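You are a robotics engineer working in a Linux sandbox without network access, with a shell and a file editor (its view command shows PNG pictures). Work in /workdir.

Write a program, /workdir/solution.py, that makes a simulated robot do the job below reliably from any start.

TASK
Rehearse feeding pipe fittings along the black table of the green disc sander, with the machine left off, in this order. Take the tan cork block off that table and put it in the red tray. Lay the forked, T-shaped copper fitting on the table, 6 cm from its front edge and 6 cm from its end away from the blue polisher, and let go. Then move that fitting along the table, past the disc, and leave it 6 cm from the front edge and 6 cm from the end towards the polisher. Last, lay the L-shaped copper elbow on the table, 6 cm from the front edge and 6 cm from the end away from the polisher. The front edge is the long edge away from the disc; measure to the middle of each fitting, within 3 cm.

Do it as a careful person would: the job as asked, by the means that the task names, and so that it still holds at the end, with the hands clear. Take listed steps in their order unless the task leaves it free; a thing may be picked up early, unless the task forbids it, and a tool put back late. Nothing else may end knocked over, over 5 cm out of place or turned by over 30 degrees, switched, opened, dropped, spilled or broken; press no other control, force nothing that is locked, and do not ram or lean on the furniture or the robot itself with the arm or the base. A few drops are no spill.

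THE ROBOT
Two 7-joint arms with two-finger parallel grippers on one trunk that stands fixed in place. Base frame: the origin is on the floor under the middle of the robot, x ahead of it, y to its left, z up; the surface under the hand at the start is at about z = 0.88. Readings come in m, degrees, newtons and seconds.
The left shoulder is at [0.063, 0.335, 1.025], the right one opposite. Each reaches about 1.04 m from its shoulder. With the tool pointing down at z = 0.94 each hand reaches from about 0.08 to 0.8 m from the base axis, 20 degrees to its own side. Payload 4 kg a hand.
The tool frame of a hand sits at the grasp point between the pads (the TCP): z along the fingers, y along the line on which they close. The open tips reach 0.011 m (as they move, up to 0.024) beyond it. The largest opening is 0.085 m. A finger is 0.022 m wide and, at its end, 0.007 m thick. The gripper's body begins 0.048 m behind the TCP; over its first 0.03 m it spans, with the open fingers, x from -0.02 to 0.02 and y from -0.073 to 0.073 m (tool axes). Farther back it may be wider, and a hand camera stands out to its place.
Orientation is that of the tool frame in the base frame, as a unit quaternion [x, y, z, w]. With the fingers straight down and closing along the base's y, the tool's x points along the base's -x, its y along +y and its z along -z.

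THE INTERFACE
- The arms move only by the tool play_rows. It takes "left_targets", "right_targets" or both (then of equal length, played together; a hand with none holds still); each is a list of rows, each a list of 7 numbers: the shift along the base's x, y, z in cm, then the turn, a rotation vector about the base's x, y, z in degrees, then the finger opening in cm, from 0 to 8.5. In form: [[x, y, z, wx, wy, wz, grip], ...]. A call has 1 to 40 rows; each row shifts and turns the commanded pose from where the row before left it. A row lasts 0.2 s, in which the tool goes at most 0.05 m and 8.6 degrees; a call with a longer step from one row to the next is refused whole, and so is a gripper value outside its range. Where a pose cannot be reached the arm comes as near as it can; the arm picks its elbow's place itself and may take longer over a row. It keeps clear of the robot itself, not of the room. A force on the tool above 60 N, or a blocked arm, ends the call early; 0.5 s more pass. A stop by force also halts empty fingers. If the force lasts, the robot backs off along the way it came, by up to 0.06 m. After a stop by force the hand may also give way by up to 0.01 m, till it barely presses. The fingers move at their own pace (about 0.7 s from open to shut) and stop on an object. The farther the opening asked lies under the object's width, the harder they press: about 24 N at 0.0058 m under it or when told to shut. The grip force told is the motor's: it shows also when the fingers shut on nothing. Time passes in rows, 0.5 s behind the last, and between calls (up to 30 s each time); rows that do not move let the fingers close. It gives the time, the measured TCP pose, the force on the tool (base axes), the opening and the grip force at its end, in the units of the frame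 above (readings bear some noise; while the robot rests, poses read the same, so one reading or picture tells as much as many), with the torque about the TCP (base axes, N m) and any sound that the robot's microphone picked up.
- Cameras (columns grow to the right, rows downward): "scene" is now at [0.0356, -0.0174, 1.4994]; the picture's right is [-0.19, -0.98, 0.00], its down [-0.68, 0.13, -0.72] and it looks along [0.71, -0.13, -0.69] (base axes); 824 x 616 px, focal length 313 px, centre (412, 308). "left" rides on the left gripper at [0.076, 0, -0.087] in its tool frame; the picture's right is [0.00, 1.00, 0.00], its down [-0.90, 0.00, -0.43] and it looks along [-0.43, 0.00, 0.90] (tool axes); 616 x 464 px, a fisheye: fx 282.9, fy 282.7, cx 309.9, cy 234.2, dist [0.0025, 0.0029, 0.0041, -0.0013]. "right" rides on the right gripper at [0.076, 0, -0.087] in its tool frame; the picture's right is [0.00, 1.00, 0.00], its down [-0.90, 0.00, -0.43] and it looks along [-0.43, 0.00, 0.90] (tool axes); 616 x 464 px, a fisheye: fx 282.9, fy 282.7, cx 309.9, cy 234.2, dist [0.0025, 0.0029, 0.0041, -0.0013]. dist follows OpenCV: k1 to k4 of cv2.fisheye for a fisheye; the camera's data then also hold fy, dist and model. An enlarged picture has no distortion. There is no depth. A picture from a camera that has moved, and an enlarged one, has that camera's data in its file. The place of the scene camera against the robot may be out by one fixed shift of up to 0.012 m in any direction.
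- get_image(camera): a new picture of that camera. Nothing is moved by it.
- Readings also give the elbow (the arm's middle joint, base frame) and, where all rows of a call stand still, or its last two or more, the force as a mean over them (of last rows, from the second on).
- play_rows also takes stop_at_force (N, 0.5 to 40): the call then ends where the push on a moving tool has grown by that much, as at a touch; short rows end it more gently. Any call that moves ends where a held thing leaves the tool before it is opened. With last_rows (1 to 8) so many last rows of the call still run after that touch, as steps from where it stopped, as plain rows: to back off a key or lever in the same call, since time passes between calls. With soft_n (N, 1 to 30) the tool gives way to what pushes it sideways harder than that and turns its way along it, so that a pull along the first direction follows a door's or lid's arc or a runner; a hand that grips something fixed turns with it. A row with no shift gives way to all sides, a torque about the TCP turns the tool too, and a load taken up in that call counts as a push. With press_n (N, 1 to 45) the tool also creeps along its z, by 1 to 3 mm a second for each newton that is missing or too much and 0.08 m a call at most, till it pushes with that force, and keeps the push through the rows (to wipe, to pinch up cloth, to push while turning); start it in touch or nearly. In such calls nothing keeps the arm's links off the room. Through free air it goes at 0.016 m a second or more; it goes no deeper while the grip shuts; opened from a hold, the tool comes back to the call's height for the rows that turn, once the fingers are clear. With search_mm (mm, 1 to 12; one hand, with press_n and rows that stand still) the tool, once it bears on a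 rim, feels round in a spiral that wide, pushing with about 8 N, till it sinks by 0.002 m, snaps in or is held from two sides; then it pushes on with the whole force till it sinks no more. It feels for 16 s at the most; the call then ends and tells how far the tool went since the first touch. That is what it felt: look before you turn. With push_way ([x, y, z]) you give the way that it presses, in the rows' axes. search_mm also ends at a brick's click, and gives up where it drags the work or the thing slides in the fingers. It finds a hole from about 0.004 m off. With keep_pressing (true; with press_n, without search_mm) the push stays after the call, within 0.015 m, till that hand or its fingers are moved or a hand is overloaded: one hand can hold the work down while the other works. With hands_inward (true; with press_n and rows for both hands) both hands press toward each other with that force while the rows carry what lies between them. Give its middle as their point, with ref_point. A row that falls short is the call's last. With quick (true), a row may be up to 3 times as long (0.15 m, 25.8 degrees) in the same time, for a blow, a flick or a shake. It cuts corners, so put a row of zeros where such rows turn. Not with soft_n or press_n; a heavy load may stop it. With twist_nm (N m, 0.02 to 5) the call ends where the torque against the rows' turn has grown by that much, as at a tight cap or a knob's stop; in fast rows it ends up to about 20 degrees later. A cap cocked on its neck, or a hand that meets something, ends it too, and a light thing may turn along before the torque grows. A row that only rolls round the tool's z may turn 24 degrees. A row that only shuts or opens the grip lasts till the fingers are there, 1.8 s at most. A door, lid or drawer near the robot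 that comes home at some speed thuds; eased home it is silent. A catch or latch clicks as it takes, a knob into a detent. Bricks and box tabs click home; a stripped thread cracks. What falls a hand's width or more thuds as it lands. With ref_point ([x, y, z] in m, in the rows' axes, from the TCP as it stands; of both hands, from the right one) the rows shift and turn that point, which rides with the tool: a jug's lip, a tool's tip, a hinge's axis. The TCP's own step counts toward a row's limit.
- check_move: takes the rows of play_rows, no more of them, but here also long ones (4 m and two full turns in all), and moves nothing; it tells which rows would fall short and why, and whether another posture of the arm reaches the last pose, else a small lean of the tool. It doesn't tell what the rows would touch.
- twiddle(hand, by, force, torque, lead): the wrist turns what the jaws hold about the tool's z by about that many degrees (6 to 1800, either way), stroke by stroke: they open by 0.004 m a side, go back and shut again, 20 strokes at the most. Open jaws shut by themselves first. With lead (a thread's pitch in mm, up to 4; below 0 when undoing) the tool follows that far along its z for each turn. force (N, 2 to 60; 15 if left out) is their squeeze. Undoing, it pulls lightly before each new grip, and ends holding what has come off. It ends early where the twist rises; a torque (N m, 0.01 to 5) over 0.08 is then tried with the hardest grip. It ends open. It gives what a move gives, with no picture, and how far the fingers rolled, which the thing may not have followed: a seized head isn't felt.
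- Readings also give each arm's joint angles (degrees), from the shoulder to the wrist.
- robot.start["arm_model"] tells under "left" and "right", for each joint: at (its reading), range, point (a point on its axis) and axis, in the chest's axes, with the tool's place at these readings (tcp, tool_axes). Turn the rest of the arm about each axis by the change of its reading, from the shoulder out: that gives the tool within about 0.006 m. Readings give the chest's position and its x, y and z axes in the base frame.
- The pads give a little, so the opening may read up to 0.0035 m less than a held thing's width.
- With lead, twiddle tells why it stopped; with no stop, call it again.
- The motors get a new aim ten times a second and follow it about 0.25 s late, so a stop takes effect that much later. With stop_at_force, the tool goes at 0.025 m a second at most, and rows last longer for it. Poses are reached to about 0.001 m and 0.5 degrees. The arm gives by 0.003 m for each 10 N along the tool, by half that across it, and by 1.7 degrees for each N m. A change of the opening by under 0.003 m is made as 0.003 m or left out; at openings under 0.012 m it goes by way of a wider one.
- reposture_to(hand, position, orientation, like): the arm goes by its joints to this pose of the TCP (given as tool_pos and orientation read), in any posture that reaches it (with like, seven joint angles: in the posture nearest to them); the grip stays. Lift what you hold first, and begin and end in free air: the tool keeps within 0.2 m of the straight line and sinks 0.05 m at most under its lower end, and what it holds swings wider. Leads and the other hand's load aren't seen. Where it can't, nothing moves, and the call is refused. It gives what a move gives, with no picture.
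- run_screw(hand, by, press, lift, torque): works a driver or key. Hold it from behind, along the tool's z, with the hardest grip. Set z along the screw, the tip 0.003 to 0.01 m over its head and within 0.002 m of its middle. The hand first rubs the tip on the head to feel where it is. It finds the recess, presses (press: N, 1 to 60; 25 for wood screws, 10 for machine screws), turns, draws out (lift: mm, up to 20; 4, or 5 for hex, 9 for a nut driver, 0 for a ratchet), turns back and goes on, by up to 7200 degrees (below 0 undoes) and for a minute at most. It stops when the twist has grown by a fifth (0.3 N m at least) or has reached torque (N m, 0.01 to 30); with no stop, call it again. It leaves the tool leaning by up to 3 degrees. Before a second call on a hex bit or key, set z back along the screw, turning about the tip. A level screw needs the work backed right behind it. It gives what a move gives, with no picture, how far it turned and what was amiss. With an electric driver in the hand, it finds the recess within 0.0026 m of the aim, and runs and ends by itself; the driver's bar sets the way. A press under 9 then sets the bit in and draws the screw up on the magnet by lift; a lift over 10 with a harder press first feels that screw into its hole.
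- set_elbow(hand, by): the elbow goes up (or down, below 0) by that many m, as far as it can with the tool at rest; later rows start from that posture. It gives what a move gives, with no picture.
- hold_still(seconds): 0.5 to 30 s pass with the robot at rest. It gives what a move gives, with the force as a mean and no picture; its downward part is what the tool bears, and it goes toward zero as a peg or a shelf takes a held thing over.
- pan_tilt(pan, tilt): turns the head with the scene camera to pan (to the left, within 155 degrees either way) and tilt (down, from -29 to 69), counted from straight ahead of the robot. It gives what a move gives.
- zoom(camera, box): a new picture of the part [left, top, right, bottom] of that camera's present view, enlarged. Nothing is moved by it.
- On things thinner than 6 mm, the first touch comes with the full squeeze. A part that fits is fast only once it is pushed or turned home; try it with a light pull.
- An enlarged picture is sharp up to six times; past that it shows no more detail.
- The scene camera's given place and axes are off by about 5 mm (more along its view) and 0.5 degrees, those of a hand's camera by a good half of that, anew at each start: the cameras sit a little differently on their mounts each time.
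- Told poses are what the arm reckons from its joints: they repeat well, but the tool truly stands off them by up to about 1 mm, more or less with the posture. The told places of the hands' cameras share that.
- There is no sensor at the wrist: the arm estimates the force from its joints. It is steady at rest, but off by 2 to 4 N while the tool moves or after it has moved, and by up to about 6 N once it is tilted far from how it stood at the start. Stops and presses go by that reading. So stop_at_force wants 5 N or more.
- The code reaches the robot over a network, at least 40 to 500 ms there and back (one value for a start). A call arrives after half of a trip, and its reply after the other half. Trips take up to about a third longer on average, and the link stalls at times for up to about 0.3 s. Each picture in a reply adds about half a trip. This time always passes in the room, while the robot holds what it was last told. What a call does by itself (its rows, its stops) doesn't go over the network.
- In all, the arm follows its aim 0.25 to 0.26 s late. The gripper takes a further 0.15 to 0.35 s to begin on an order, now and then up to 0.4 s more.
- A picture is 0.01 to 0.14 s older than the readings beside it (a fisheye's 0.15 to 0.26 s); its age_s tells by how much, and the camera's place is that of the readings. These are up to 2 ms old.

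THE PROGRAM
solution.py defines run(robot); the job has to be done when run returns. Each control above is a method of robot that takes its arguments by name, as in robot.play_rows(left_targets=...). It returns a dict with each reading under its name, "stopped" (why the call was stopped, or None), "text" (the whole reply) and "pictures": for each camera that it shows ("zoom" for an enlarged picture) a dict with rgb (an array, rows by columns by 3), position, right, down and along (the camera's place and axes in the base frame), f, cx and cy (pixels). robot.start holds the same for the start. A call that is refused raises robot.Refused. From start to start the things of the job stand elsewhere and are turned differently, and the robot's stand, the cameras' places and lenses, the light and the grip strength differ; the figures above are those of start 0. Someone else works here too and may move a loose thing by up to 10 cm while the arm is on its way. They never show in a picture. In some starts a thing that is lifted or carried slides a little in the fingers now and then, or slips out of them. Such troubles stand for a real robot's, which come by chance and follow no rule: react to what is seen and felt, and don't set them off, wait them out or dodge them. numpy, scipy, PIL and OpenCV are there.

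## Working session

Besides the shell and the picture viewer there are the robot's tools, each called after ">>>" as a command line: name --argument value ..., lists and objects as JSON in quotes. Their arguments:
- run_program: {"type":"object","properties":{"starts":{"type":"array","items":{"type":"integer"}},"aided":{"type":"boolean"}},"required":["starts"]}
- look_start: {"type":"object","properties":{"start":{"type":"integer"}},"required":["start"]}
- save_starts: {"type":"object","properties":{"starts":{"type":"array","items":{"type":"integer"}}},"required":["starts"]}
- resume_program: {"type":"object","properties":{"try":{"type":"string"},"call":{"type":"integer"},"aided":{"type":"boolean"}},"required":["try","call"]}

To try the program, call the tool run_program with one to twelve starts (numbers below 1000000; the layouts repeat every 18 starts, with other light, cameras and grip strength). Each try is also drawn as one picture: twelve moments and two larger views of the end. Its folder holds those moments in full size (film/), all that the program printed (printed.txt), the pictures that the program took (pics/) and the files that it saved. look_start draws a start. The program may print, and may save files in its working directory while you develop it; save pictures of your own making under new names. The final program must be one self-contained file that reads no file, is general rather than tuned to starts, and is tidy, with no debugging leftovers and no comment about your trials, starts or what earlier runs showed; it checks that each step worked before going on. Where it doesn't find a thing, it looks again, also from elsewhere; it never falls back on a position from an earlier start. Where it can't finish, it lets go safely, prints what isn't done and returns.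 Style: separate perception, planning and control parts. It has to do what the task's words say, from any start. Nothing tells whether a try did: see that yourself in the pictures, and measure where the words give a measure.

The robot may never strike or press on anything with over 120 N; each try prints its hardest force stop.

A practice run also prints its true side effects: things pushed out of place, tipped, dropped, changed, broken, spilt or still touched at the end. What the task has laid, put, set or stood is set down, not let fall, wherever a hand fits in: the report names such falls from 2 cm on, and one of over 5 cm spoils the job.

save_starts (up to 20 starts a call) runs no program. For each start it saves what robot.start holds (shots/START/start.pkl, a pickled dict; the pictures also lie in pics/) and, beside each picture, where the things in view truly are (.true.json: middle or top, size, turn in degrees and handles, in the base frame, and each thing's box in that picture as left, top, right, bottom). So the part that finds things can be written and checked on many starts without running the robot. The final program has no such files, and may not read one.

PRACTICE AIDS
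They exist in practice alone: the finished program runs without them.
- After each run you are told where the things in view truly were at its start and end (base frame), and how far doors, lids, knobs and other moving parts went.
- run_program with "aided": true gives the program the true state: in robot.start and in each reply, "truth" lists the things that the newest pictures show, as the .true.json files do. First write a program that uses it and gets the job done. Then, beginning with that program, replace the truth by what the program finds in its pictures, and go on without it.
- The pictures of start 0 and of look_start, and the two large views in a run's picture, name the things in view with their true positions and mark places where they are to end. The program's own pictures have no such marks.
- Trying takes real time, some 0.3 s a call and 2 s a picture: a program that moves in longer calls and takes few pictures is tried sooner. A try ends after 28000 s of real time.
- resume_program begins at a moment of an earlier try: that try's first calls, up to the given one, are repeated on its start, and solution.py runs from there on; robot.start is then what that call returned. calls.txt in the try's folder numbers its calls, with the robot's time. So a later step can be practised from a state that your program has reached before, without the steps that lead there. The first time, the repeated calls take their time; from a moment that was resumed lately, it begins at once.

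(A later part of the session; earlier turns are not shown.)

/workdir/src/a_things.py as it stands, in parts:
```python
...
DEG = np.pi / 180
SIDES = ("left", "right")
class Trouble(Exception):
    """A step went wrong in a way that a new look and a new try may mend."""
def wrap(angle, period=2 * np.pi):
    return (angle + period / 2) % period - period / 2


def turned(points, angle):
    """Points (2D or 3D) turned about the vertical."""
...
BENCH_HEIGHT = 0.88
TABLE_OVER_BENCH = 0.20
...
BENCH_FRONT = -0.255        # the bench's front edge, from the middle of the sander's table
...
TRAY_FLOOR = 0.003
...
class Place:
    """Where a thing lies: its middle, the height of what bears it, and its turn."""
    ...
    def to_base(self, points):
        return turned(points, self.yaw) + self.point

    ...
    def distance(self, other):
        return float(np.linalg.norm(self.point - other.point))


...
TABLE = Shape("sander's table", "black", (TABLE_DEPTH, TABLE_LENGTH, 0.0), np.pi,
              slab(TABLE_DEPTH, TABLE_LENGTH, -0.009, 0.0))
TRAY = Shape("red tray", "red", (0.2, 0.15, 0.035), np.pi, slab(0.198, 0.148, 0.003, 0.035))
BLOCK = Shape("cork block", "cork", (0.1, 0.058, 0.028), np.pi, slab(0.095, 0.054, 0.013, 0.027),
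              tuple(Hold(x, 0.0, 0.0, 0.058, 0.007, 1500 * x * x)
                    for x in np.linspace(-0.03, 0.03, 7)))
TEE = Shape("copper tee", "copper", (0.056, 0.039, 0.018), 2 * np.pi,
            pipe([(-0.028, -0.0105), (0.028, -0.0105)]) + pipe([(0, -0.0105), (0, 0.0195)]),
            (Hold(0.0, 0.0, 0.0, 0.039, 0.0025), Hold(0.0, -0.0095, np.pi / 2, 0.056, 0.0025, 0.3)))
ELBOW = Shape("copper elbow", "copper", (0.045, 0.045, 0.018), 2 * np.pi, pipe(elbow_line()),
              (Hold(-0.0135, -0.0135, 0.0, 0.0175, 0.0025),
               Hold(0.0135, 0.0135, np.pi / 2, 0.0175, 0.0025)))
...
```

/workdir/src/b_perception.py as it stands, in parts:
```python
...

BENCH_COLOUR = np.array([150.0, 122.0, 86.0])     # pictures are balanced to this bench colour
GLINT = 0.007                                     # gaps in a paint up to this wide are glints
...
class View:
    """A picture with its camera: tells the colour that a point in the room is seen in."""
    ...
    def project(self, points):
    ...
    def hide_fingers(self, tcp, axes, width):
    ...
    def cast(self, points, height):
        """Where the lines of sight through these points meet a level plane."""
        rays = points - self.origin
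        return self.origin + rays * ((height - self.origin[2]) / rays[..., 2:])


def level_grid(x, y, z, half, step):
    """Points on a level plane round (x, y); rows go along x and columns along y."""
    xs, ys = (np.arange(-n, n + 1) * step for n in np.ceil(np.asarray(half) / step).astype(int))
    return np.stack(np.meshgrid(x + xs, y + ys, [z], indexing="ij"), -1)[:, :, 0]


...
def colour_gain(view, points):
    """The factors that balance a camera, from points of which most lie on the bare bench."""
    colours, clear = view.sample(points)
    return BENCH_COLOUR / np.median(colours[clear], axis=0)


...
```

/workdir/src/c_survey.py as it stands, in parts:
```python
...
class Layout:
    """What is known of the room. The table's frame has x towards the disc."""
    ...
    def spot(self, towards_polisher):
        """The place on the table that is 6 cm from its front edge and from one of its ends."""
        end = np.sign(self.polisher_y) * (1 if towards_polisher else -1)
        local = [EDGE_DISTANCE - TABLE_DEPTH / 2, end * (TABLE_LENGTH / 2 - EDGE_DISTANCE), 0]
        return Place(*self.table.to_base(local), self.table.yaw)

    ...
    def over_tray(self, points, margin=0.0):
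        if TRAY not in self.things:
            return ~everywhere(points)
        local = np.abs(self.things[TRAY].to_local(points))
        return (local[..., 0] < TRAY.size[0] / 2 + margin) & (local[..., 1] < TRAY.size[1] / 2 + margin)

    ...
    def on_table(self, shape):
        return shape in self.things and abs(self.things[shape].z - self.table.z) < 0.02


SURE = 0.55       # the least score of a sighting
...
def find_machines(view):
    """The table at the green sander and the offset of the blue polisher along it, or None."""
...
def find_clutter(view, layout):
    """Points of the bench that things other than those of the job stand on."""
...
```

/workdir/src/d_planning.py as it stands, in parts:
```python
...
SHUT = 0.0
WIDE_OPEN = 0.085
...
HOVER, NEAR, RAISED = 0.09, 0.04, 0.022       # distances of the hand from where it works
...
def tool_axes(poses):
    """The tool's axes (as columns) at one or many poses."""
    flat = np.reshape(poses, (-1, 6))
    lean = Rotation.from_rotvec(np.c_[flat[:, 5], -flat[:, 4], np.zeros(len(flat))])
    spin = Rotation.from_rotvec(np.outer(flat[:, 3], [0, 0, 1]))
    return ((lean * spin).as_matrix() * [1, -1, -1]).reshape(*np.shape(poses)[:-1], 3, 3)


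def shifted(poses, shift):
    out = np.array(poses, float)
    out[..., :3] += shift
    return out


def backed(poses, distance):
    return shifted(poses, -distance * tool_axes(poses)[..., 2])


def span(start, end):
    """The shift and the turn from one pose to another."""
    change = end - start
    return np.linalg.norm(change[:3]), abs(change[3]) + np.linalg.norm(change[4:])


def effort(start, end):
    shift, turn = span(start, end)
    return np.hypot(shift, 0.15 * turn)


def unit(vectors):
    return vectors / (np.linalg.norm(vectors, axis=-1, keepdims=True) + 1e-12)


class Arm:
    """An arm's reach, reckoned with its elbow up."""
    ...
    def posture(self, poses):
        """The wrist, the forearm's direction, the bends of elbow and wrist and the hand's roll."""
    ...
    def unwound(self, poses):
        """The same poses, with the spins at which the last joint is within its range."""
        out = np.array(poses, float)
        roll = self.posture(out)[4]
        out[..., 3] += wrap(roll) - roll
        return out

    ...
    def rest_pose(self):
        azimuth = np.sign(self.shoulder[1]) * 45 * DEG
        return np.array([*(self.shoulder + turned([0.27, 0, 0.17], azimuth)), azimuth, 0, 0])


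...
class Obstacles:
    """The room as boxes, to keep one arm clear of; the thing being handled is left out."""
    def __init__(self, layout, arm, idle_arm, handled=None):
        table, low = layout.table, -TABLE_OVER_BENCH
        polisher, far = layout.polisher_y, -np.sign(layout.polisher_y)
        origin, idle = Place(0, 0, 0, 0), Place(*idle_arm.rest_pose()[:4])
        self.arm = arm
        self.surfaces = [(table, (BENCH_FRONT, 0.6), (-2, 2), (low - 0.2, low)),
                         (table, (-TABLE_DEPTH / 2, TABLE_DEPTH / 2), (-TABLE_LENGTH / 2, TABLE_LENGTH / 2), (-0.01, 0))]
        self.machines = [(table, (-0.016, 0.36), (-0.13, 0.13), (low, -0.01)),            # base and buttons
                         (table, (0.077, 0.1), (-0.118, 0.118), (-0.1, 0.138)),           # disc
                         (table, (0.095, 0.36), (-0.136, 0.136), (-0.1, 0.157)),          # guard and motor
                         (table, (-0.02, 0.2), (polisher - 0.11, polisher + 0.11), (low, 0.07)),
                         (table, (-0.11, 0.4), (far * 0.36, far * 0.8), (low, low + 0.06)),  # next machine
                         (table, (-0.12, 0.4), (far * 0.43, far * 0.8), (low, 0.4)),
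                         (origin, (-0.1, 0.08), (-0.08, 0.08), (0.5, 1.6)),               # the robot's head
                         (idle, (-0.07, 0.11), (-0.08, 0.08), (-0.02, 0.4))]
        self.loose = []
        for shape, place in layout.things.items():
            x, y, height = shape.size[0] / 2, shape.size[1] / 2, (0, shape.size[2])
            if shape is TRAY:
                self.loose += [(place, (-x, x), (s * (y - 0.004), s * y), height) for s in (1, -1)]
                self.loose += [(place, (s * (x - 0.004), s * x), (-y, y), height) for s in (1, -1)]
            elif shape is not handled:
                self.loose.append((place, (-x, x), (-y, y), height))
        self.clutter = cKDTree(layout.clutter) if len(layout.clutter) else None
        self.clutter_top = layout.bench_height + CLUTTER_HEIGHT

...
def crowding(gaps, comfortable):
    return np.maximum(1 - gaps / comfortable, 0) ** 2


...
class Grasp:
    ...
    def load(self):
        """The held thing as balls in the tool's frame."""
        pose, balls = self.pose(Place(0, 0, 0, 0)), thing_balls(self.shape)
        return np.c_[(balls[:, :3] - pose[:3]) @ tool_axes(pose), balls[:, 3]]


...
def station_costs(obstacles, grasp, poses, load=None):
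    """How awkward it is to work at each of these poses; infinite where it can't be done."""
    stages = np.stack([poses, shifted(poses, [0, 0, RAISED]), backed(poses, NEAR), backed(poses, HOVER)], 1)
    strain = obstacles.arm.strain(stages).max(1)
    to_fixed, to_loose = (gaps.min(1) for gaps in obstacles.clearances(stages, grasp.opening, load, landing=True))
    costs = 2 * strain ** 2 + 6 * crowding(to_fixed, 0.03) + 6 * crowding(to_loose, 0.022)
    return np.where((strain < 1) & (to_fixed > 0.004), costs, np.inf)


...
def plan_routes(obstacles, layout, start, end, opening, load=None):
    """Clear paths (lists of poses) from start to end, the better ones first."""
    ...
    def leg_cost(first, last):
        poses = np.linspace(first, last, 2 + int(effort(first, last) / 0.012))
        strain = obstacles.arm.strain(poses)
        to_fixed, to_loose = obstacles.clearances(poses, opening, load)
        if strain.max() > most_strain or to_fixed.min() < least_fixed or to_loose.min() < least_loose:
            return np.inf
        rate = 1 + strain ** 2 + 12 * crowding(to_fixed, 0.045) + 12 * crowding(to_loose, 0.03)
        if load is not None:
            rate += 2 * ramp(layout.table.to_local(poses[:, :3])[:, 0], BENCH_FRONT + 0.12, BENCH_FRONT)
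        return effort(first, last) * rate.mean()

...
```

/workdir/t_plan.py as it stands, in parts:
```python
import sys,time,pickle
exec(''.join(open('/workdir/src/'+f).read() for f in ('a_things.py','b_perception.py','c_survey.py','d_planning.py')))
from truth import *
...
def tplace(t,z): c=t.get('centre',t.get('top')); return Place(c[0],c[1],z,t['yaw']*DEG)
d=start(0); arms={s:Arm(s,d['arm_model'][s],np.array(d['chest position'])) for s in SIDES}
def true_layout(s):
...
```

```bash
cd /workdir/src && python3 - <<'E'
s=open('d_planning.py').read()
s=s.replace("(low, -0.01)),            # base","(low, -0.05)),            # base")
s=s.replace('''    return np.maximum(1 - gaps / comfortable, 0) ** 2
''','''    """0 for a comfortable gap, rising ever faster to 1 for none."""
    lack = np.maximum(1 - gaps / comfortable, 0)
    return (lack ** 2 + lack ** 6) / 2
''')
s=s.replace("6 * crowding(to_fixed, 0.03) + 6 * crowding(to_loose, 0.022)","16 * crowding(to_fixed, 0.028) + 10 * crowding(to_loose, 0.02)")
s=s.replace("12 * crowding(to_fixed, 0.045) + 12 * crowding(to_loose, 0.03)","24 * crowding(to_fixed, 0.045) + 24 * crowding(to_loose, 0.03)")
s+='''def table_view_pose(table):
    """A pose in front of the table from which the hand's camera sees all of it."""
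    return np.array([*table.to_base([-0.115, 0, 0.13]), table.yaw, *turned([36 * DEG, 0], table.yaw)])


'''
open('d_planning.py','w').write(s)
E
cat > e_control.py <<'E'
# ======================================================================================
# Control
# ======================================================================================

FAST, CARRY, SLOW, CREEP = 0.04, 0.03, 0.012, 0.003      # the longest shift in a row
LONGEST_TURN = 7.5 * DEG
TOUCH = 7.0       # newtons


def rows_between(start, end, opening, step, count=None):
    """Rows of play_rows from one pose to another, easing in and out."""
    shift, turn = span(start, end)
    count = count or int(np.ceil(max(shift / step, turn / LONGEST_TURN * FAST / max(step, CARRY), 1)))
    paces = np.ones(count) if step <= CREEP else np.minimum(np.convolve(np.ones(count), np.ones(3) / 3), 1)
    poses = start + np.outer(np.append(0, np.cumsum(paces)) / paces.sum(), end - start)
    turns = Rotation.from_matrix(tool_axes(poses))
    return np.c_[100 * np.diff(poses[:, :3], axis=0), (turns[1:] * turns[:-1].inv()).as_rotvec(degrees=True),
                 np.full(len(paces), 100 * opening)].tolist()


class Hands:
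    """Moves the two hands and keeps their newest readings."""

    def __init__(self, robot):
        self.robot = robot
        self.reading = robot.start
        chest = np.array(robot.start["chest position"])
        self.arms = {side: Arm(side, robot.start["arm_model"][side], chest) for side in SIDES}
        self.opening = dict.fromkeys(SIDES, WIDE_OPEN)      # as last ordered
        self.held_width = dict.fromkeys(SIDES)              # None for an empty hand

    def axes(self, side):
        return Rotation.from_quat(self.reading[f"{side}_orientation"]).as_matrix()

    def width(self, side):
        return self.reading[f"{side}_width"]

    def pose(self, side):
        axes = self.axes(side)
        lean = unit(axes[:2, 2]) * np.arccos(np.clip(-axes[2, 2], -1, 1))
        pose = np.array([*self.reading[f"{side}_tool_pos"], 0, *lean])
        heading = tool_axes(pose).T @ axes[:, 0]
        pose[3] = np.arctan2(-heading[1], heading[0])
        return self.arms[side].unwound(pose)

    def _play(self, rows, **options):
        """Play rows (by side), in as many calls as they need; tells whether they were stopped."""
        for first in range(0, len(next(iter(rows.values()))), 40):
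            targets = {f"{side}_targets": some[first:first + 40] for side, some in rows.items()}
            self.reading = self.robot.play_rows(**targets, **options)
            for side in rows:
                held = self.held_width[side]
                if held is not None and self.width(side) < held - 0.008:
                    self.held_width[side] = None
                    raise Trouble("the thing slipped out of the fingers")
            if self.reading["stopped"]:
                return True
        return False

    def move(self, side, target, step=FAST):
        rows = rows_between(self.pose(side), target, self.opening[side], step)
        if self._play({side: rows}):
            raise Trouble(f"the {side} hand was stopped: {self.reading['stopped']}")
        shift, turn = span(self.pose(side), target)
        if shift > 0.012 or turn > 6 * DEG:
            raise Trouble(f"the {side} hand fell short of its aim")

    def move_both(self, targets):
        starts = {side: self.pose(side) for side in SIDES}
        count = max(len(rows_between(starts[side], targets[side], 0, FAST)) for side in SIDES)
        if self._play({side: rows_between(starts[side], targets[side], self.opening[side], FAST, count)
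                       for side in SIDES}):
            raise Trouble(f"the hands were stopped: {self.reading['stopped']}")

    def feel(self, side, target, force=TOUCH, step=CREEP):
        """Move slowly towards a pose; tells whether a touch ended the move."""
        return self._play({side: rows_between(self.pose(side), target, self.opening[side], step)},
                          stop_at_force=force)

    def can_follow(self, side, route):
        poses = [self.pose(side), *route]
        rows = [row for first, last in zip(poses, poses[1:])
                for row in rows_between(first, last, self.opening[side], CREEP, count=12)]
        return "every row is in reach" in self.robot.check_move(**{f"{side}_targets": rows})["text"]

    def follow(self, side, route, step=FAST):
        for pose in route:
            if effort(self.pose(side), pose) > 0.003:
                self.move(side, pose, step)

    def set_opening(self, side, opening):
        self.held_width[side] = None
        if opening != self.opening[side]:
            self.opening[side] = opening
            self._play({side: [[0, 0, 0, 0, 0, 0, 100 * opening]]})

    def pinch(self, side, width):
        """Shut the fingers; tells whether they hold something of about that width."""
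        self.set_opening(side, SHUT)
        if -0.007 < self.width(side) - width < 0.004:
            self.held_width[side] = self.width(side)
        return self.held_width[side] is not None


class Eyes:
    """Takes the pictures and turns them into views that are balanced and put right."""

    def __init__(self, robot, hands):
        self.robot, self.hands = robot, hands
        self.gain = {}
        self.head_shift = np.zeros(3)

    def balance(self, camera, picture, points):
        self.gain[camera] = colour_gain(View(picture), points)

    def head_picture(self):
        return self.robot.get_image(camera="scene")["pictures"]["scene"]

    def head_view(self, picture):
        return View(picture, self.head_shift, self.gain["scene"])

    def head_close_up(self, picture, points):
        """A new, enlarged view of the part of the head camera's picture that shows these points."""
        pixels = View(picture).project(points)
        size = picture["rgb"].shape[1::-1]
        box = np.clip([pixels.min(0), pixels.max(0)], 0, size).astype(int).ravel().tolist()
        return self.head_view(self.robot.zoom(camera="scene", box=box)["pictures"]["zoom"])

    def hand_view(self, side):
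        view = View(self.robot.get_image(camera=side)["pictures"][side], gain=self.gain[side])
        view.hide_fingers(self.hands.pose(side)[:3], self.hands.axes(side), self.hands.width(side))
        return view


E
cat > f_job.py <<'E'
# ======================================================================================
# The job
# ======================================================================================

HEAD_AIMS = ((-3, 50), (15, 45), (-20, 55))      # pan and tilt in degrees
MOST_STEPS = 22


def turns_of(place):
    return [replace(place, yaw=place.yaw + turn) for turn in np.arange(0, 360, 15) * DEG]


class Job:
    def __init__(self, robot):
        self.robot = robot
        self.hands = Hands(robot)
        self.eyes = Eyes(robot, self.hands)
        self.layout = None
        self.shunned = []          # grasps that have failed
        self.tee_laid = False      # it has been let go at the end away from the polisher
        self.tee_fed = False       # and has been moved from there to the other end

    # ---- moving about

    def obstacles(self, side, handled=None):
        arms = self.hands.arms
        return Obstacles(self.layout, arms[side], arms[SIDES[side == "left"]], handled)

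    def travel(self, side, target, handled=None, load=None):
        """Go to a pose by a clear route."""
        start = self.hands.pose(side)
        if effort(start, target) < 0.004:
            return
        routes = plan_routes(self.obstacles(side, handled), self.layout, start, target, self.hands.width(side), load)
        for route in routes:
            if self.hands.can_follow(side, route):
                return self.hands.follow(side, route, FAST if load is None else CARRY)
        raise Trouble(f"there is no clear route for the {side} hand")

    def park(self, side):
        self.travel(side, self.hands.arms[side].rest_pose())

    def draw_back(self):
        """Take both hands from their start, in towards the shoulders first, to their rest poses."""
        rests = {side: arm.rest_pose() for side, arm in self.hands.arms.items()}
        halfway = {}
        for side, arm in self.hands.arms.items():
            halfway[side] = rests[side].copy()
            halfway[side][3] += 0.7 * arm.posture(self.hands.pose(side))[4]
        self.hands.move_both(halfway)
        self.hands.move_both(rests)

    # ---- looking

    def find_layout(self):
        """Find the machines with the head's camera, then measure the table with a hand's."""
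        for pan, tilt in HEAD_AIMS:
            self.robot.pan_tilt(pan=pan, tilt=tilt)
            picture = self.eyes.head_picture()
            self.eyes.balance("scene", picture, level_grid(0.45, 0, BENCH_HEIGHT, (0.08, 0.4), 0.01))
            machines = find_machines(self.eyes.head_view(picture))
            if machines:
                break
        else:
            raise Trouble("the sander and the polisher weren't found")
        rough, polisher_y = machines
        bare_bench = rough.to_base(level_grid(-0.17, 0, -TABLE_OVER_BENCH, (0.07, 0.3), 0.01))
        for camera, first in {**self.robot.start["pictures"], "scene": picture}.items():
            self.eyes.balance(camera, first, bare_bench)
        self.layout = Layout(rough, polisher_y, {}, np.zeros((0, 2)))
        side = min(SIDES, key=lambda s: np.linalg.norm(self.hands.arms[s].shoulder - rough.point))
        pose = self.hands.arms[side].unwound(table_view_pose(rough))
        self.travel(side, pose)
        view = self.eyes.hand_view(side)
        table, score = measure_table(view, rough)
        if score < 0.4:
            raise Trouble("the sander's table wasn't found from near by")
        self.layout.table = table
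        self.eyes.head_shift = table.point - self.eyes.head_view(picture).cast(rough.point, table.z)
        self.park(side)

    def survey(self):
        """With both hands at rest, find every loose thing with the head's camera."""
        for side in SIDES:
            self.park(side)
        layout = self.layout
        corners = layout.table.to_base(list(product((BENCH_FRONT, 0.1), (-0.65, 0.45), (-TABLE_OVER_BENCH, 0))))
        view = self.eyes.head_close_up(self.eyes.head_picture(), corners)
        layout.things = {}
        for shape in (TRAY, BLOCK, TEE, ELBOW):
            bench = Place(*layout.table.to_base([-0.02, 0, -TABLE_OVER_BENCH]), 0)
            sightings = [find_thing(view, layout, shape, bench, (0.25, 0.7))]
            if shape is not TRAY:
                sightings.append(find_thing(view, layout, shape, layout.table, (0.09, 0.16)))
            place, score = max(sightings, key=lambda sighting: sighting[1])
            if score > SURE:
                layout.things[shape] = place
        layout.clutter = find_clutter(view, layout)

    def look_at(self, side, shape):
        """Find a thing near where it is thought to lie, with a hand's camera."""
        view = self.eyes.hand_view(side)
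        place, score = find_thing(view, self.layout, shape, self.layout.things[shape], (0.13, 0.13))
        if score < SURE:
            del self.layout.things[shape]
            raise Trouble(f"the {shape.name} isn't where it was")
        old = self.layout.things[shape]
        self.layout.things[shape] = replace(place, yaw=old.yaw + wrap(place.yaw - old.yaw, shape.period))
        return self.layout.things[shape]

    # ---- handling

    def reach_for(self, shape, goals_for):
        """Bring an open hand close over a thing, following it if it is moved; gives grasp and goal."""
        for _ in range(5):
            place = self.layout.things[shape]
            plan = plan_transfer({side: self.obstacles(side, shape) for side in SIDES},
                                 {side: self.hands.pose(side) for side in SIDES},
                                 shape, place, goals_for(place), self.shunned)
            if plan is None:
                raise Trouble(f"no grasp suits the {shape.name}")
            grasp, goal = plan
            side, arm = grasp.side, self.hands.arms[grasp.side]
            self.park(SIDES[side == "left"])
            self.hands.set_opening(side, grasp.opening)
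            self.travel(side, backed(arm.unwound(grasp.pose(place)), HOVER))
            seen = self.look_at(side, shape)
            if seen.distance(place) > 0.015 or abs(seen.yaw - place.yaw) > 10 * DEG:
                continue
            self.hands.move(side, backed(arm.unwound(grasp.pose(seen)), NEAR), SLOW)
            if self.look_at(side, shape).distance(seen) < 0.008:
                return grasp, goal
            self.hands.move(side, backed(self.hands.pose(side), HOVER - NEAR), SLOW)
        raise Trouble(f"the {shape.name} doesn't stay in its place")

    def take_hold(self, grasp):
        """From close over the thing, go down round it and pinch it."""
        side, hands = grasp.side, self.hands
        pose = hands.arms[side].unwound(grasp.pose(self.layout.things[grasp.shape]))
        hands.move(side, backed(pose, NEAR - 0.005), SLOW)
        if hands.feel(side, pose, step=0.005):
            if hands.pose(side)[2] > pose[2] + 0.006:
                self.shunned.append(grasp)
                raise Trouble(f"the fingers met something on their way to the {grasp.shape.name}")
            hands.move(side, shifted(hands.pose(side), [0, 0, 0.004]), CREEP)
        if not hands.pinch(side, grasp.hold.width):
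            self.shunned.append(grasp)
            raise Trouble(f"the fingers didn't get the {grasp.shape.name}")

    def set_down(self, grasp, goal):
        """From just over the goal, lower the held thing till it is borne."""
        side, hands = grasp.side, self.hands
        pose = hands.arms[side].unwound(grasp.pose(goal))
        if not hands.feel(side, shifted(pose, [0, 0, -0.015]), step=0.002):
            raise Trouble(f"nothing bears the {grasp.shape.name} where it is to lie")

    def let_go(self, grasp, goal):
        """Open the fingers, draw the hand back and see where the thing has come to lie."""
        side, hands = grasp.side, self.hands
        hands.set_opening(side, grasp.opening)
        self.layout.things[grasp.shape] = goal
        hands.move(side, backed(hands.pose(side), HOVER), SLOW)
        self.look_at(side, grasp.shape)

    def carry(self, shape, target):
        grasp, goal = self.reach_for(shape, lambda place: turns_of(target))
        side, hands = grasp.side, self.hands
        self.take_hold(grasp)
        hands.move(side, shifted(hands.pose(side), [0, 0, RAISED]), SLOW)
        above = shifted(hands.arms[side].unwound(grasp.pose(goal)), [0, 0, RAISED])
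        self.travel(side, above, shape, grasp.load())
        self.set_down(grasp, goal)
        self.let_go(grasp, goal)

    def slide(self, shape, target):
        """Move a fitting over the table without lifting it."""
        grasp, _ = self.reach_for(shape, lambda place: [replace(target, yaw=place.yaw)])
        side, hands, place = grasp.side, self.hands, self.layout.things[shape]
        self.take_hold(grasp)
        if hands.feel(side, shifted(hands.pose(side), target.point - place.point), force=25, step=0.005):
            raise Trouble(f"the {shape.name} met something on its way along the table")
        self.let_go(grasp, replace(target, yaw=place.yaw))

    # ---- the order of the work

    def lies_at(self, shape, spot, tolerance):
        return shape in self.layout.things and self.layout.things[shape].distance(spot) < tolerance

    def block_is_in_tray(self):
        things = self.layout.things
        return BLOCK in things and not self.layout.on_table(BLOCK) and self.layout.over_tray(things[BLOCK].point, -0.025)

    def left_to_do(self, tolerance):
        """The steps that aren't done, in their order: what each is, the things it needs, and its action."""
        layout = self.layout
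        infeed, outfeed = layout.spot(towards_polisher=False), layout.spot(towards_polisher=True)
        if not self.tee_fed:
            self.tee_fed = self.tee_laid and self.lies_at(TEE, outfeed, tolerance)
            self.tee_laid = self.lies_at(TEE, infeed, tolerance) or self.tee_laid and layout.on_table(TEE)

        def bring(shape, spot):
            return lambda: (self.slide if layout.on_table(shape) else self.carry)(shape, spot)

        def clear_block():
            self.carry(BLOCK, replace(layout.things[TRAY], z=layout.bench_height + TRAY_FLOOR))

        steps = [(self.block_is_in_tray(), "put the cork block in the red tray", (BLOCK, TRAY), clear_block),
                 (self.tee_laid, "lay the tee at the end away from the polisher", (TEE,), bring(TEE, infeed)),
                 (self.tee_fed and self.lies_at(TEE, outfeed, tolerance),
                  "move the tee to the end towards the polisher", (TEE,), bring(TEE, outfeed)),
                 (self.lies_at(ELBOW, infeed, tolerance),
                  "lay the elbow at the end away from the polisher", (ELBOW,), bring(ELBOW, infeed))]
        return [step[1:] for step in steps if not step[0]]

    def recover(self):
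        for side in SIDES:
            pose = self.hands.pose(side)
            if effort(pose, self.hands.arms[side].rest_pose()) > 0.02:
                self.hands.set_opening(side, WIDE_OPEN)
                self.hands.move(side, backed(pose, NEAR), SLOW)
        self.survey()

    def work(self):
        self.draw_back()
        self.find_layout()
        self.survey()
        for _ in range(MOST_STEPS):
            steps = self.left_to_do(0.012)
            if not steps:
                self.survey()
                steps = self.left_to_do(0.02)
                if not steps:
                    print("The job is done.")
                    return
            what, needed, action = steps[0]
            print("Now:", what)
            try:
                if any(shape not in self.layout.things for shape in needed):
                    raise Trouble("not found")
                action()
            except Trouble as trouble:
                print("Trouble:", trouble)
                self.recover()


def run(robot):
    Job(robot).work()
E
cat > z_dev.py <<'E'


# ---- dev logging
import pickle as _pk, time as _time
_LOG = []; _TRUTH = {}; _T = [0.0]
_NAMES = {TEE: 'copper tee', ELBOW: 'copper elbow', BLOCK: 'cork sanding block', TRAY: 'red knob tray', TABLE: 'sander table'}
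class _Spy:
    def __init__(s, r): s._r = r; s.start = r.start; s.Refused = r.Refused; s.n = 0; s._note(r.start)
    def _note(s, r):
        for t in r.get('truth', []): _TRUTH[t['name']] = t
    def __getattr__(s, name):
        def call(**k):
            r = getattr(s._r, name)(**k); s.n += 1; s._note(r)
            if 't' in r: _T[0] = r['t']
            if name == 'play_rows':
                sides = [q for q in SIDES if q + '_targets' in k]; q = sides[0]
                print('  #%d t%.0f %s n%d %s pos %s w %.4f F %s J %s %s' % (s.n, r['t'], q[0], len(k[q + '_targets']), {a: b for a, b in k.items() if 'targets' not in a} or '', r[q + '_tool_pos'], r[q + '_width'], r[q + '_ft_force'], [int(j) for j in r[q + '_joint angles']], ('STOP ' + str(r['stopped'])) if r['stopped'] else ''), *[l for l in r['text'].split('\n') if 'sound' in l or 'hear' in l])
            if name == 'check_move' and 'every row' not in r['text']: print('  #%d CHECK' % s.n, r['text'][:300])
            if name in ('get_image', 'zoom'):
                print('  #%d %s' % (s.n, name), k)
            return r
        return call
def _err(shape, p):
    t = _TRUTH.get(_NAMES[shape])
    if not t: return ''
    c = t.get('centre', t.get('top'))
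    return 'err %.0f %.0f yaw %.0f (true %s tilt %s)' % (1e3 * (p.x - c[0]), 1e3 * (p.y - c[1]), wrap(p.yaw - t['yaw'] * DEG - (np.pi / 2 if shape is TABLE else 0), shape.period) / DEG, c, t.get('tilt'))
def _pack(v):
    d = dict(v.__dict__); d['colours'] = d['colours'].astype(np.float16); return d
_ft = find_thing
def find_thing(view, layout, shape, around, half, *a, **k):
    r = _ft(view, layout, shape, around, half, *a, **k); p, sc = r[:2]
    print('    SEE %s %s z%.3f (%.3f %.3f %.0f) score %.2f %s' % ('hand' if view.fisheye is not None else 'head', shape.name, p.z, p.x, p.y, p.yaw / DEG, sc, _err(shape, p)))
    return r
_mt = measure_table
def measure_table(view, rough):
    p, sc = _mt(view, rough); print('    TABLE rough', _err(TABLE, rough), 'fine', _err(TABLE, p), 'z %.3f score %.2f' % (p.z, sc)); return p, sc
_pt = plan_transfer
def plan_transfer(*a, **k):
    r = _pt(*a, **k)
    if r: g = r[0]; print('    PLAN', g.side, g.shape.name, 'hold %.3f %.3f w %.3f pitch %.0f' % (g.hold.x, g.hold.y, g.hold.width, g.pitch / DEG), 'goal %.3f %.3f %.0f' % (r[1].x, r[1].y, r[1].yaw / DEG))
    return r
_vi = View.__init__; _VIEWS = []
def _init(self, picture, *a, **k):
    _vi(self, picture, *a, **k)
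    if a or k: _VIEWS.append((self, picture['rgb'], a, k, dict(_TRUTH)))
View.__init__ = _init
_run = run
def run(robot):
    try: _run(_Spy(robot))
    finally:
        out = []
        for v, rgb, a, k, truth in _VIEWS:
            d = {q: w for q, w in v.__dict__.items() if q not in ('colours', 'clear')}
            out.append(dict(view=d, png=cv2.imencode('.png', rgb)[1], clear=cv2.imencode('.png', v.clear)[1], gain=k.get('gain', a[1] if len(a) > 1 else None), truth=truth))
        _pk.dump(out, open('views.pkl', 'wb'))
E
cat > /workdir/build.sh <<'E'
#!/bin/bash
cd /workdir/src; cat a_things.py b_perception.py c_survey.py d_planning.py e_control.py f_job.py > ../solution.py
[ "$1" = dev ] && cat z_dev.py >> ../solution.py
cd ..; python3 -c "import solution" && wc -l solution.py
E
chmod +x /workdir/build.sh; /workdir/build.sh dev; df -h /workdir | tail -1
```

```text
1142 solution.py
/dev/vda        252G  1.6G   80G   2% /
```

>>> run_program --starts '[0]' --aided true

```text
start 0: the program ran to its end; ended at 739 s after 382 calls; force stops 0; side effects: none; picture: runs/005_start0/film.png
truly, at the start (base frame, m): cork sanding block middle [0.611, 0.119, 1.094], turned 132.0 degrees; red knob tray middle [0.497, -0.351, 0.897], turned -109.0 degrees; copper tee middle [0.388, 0.061, 0.889], turned -34.0 degrees; sander table top [0.61, 0.15, 1.08], turned -90.0 degrees; copper elbow middle [0.399, 0.161, 0.889], turned -157.0 degrees; dull salvaged pull middle [0.409, -0.056, 0.9], turned -92.0 degrees; sanding disc middle [0.701, 0.15, 1.1], turned to 0.0 degrees (shut 0.0, open 360.0); disc sander stop button middle [0.603, 0.188, 0.93], slid to -0.0 (shut 0.0, open 0.003); disc sander start button middle [0.603, 0.232, 0.93],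 slid to -0.0 (shut 0.0, open 0.003)
truly, at the end (base frame, m): cork sanding block middle [0.499, -0.327, 0.898], turned 117.0 degrees; red knob tray middle [0.497, -0.351, 0.897], turned -109.0 degrees; copper tee middle [0.512, 0.18, 0.889], turned -37.0 degrees; sander table top [0.61, 0.15, 1.08], turned -90.0 degrees; copper elbow middle [0.399, 0.162, 0.889], turned -158.0 degrees; oak offcut middle [0.428, 0.493, 0.891], turned -89.0 degrees; tan tack cloth middle [0.482, -0.647, 0.883], its own corners [[0.389, -0.736, 0.883], [0.566, -0.741, 0.883], [0.573, -0.564, 0.883], [0.396, -0.559, 0.884]], 100% lying open
truly, parts that move: sanding disc turns from 0 (shut) to 360 (open) degrees: 0 at the start, 0 to 0 on the way, 0 at the end; disc sander stop button slides from 0 (shut) to 3 (open) mm: -0 at the start, -0 to -0 on the way, -0 at the end; disc sander start button slides from 0 (shut) to 3 (open) mm: -0 at the start, -0 to -0 on the way, -0 at the end; polisher switch turns from -25 (shut) to 25 (open) degrees: -25 at the start, -25 to -25 on the way, -25 at the end; polishing mop turns from 0 (shut) to 360 (open) degrees: 0 at the start, 0 to 0 on the way, 0 at the end; clamps drawer slides from 0 (shut) to 306 (open) mm: 0 at the start, 0 to 0 on the way, 0 at the end; spanners drawer slides from 0 (shut) to 306 (open) mm: 0 at the start, 0 to 0 on the way, 0 at the end
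.162, 0.889] tilt 0)
    SEE head copper elbow z1.095 (0.671 0.135 49) score 0.16 err 272 -27 yaw -153 (true [0.399, 0.162, 0.889] tilt 0)
Now: lay the tee at the end away from the polisher
    PLAN left copper tee hold 0.000 0.000 w 0.039 pitch -30 goal 0.598 0.237 316
  #368 t716 l n1  pos [0.2531, 0.5247, 1.1953] w 0.0612 F [0.4, -0.2, -0.4] J [-7, -6, 32, 84, 3, 101, -4] 
  #370 t722 l n20  pos [0.4787, 0.2145, 1.0008] w 0.0612 F [-1.2, -0.4, 0.4] J [2, 4, -1, 119, -27, 33, -128] 
  #371 get_image {'camera': 'left'}
    SEE hand copper tee z0.895 (0.499 0.190 319) score 0.56 err -13 10 yaw -4 (true [0.512, 0.18, 0.889] tilt 0)
    PLAN left copper tee hold 0.000 0.000 w 0.039 pitch -30 goal 0.598 0.237 316
  #373 t725 l n3  pos [0.4599, 0.2242, 1.0011] w 0.0612 F [0.2, 0.2, 0.3] J [0, 2, -1, 121, -33, 36, -115] 
  #374 get_image {'camera': 'left'}
    SEE hand copper tee z0.895 (0.495 0.194 320) score 0.62 err -17 14 yaw -3 (true [0.512, 0.18, 0.889] tilt 0)
  #375 t728 l n7  pos [0.4756, 0.2105, 0.9572] w 0.0612 F [-1.0, 1.1, 1.9] J [0, 9, -3, 123, -38, 27, -112] 
  #376 get_image {'camera': 'left'}
    SEE hand copper tee z0.895 (0.491 0.198 319) score 0.40 err -21 18 yaw -4 (true [0.512, 0.18, 0.889] tilt 0)
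Trouble: the copper tee isn't where it was
  #377 t731 l n1  pos [0.4757, 0.2105, 0.9576] w 0.0852 F [-0.6, 1.2, 0.4] J [1, 9, -3, 123, -37, 27, -113] 
  #378 t733 l n6  pos [0.4603, 0.2236, 0.9925] w 0.0852 F [-1.6, -0.1, 1.6] J [0, 3, -1, 122, -33, 34, -116] 
  #380 t738 l n19  pos [0.2529, 0.5254, 1.1939] w 0.0852 F [-0.9, -0.5, -0.1] J [-10, -6, 29, 84, 3, 100, -4] 
  #381 get_image {'camera': 'scene'}
  #382 zoom {'camera': 'scene', 'box': [14, 187, 692, 386]}
    SEE head red tray z0.895 (0.502 -0.329 70) score 0.64 err 5 22 yaw -1 (true [0.497, -0.351, 0.897] tilt 0)
    SEE head cork block z0.895 (0.507 -0.309 116) score 0.93 err 8 18 yaw -1 (true [0.499, -0.327, 0.898] tilt 0)
    SEE head cork block z1.095 (0.689 0.215 92) score 0.14 err 190 542 yaw -25 (true [0.499, -0.327, 0.898] tilt 0)
    SEE head copper tee z0.895 (0.519 0.185 324) score 0.81 err 7 5 yaw 1 (true [0.512, 0.18, 0.889] tilt 0)
    SEE head copper tee z1.095 (0.672 0.205 89) score 0.14 err 160 25 yaw 126 (true [0.512, 0.18, 0.889] tilt 0)
    SEE head copper elbow z0.895 (0.414 0.166 201) score 0.88 err 15 4 yaw -1 (true [0.399, 0.162, 0.889] tilt 0)
    SEE head copper elbow z1.095 (0.620 0.297 133) score 0.15 err 221 135 yaw -69 (true [0.399, 0.162, 0.889] tilt 0)
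```

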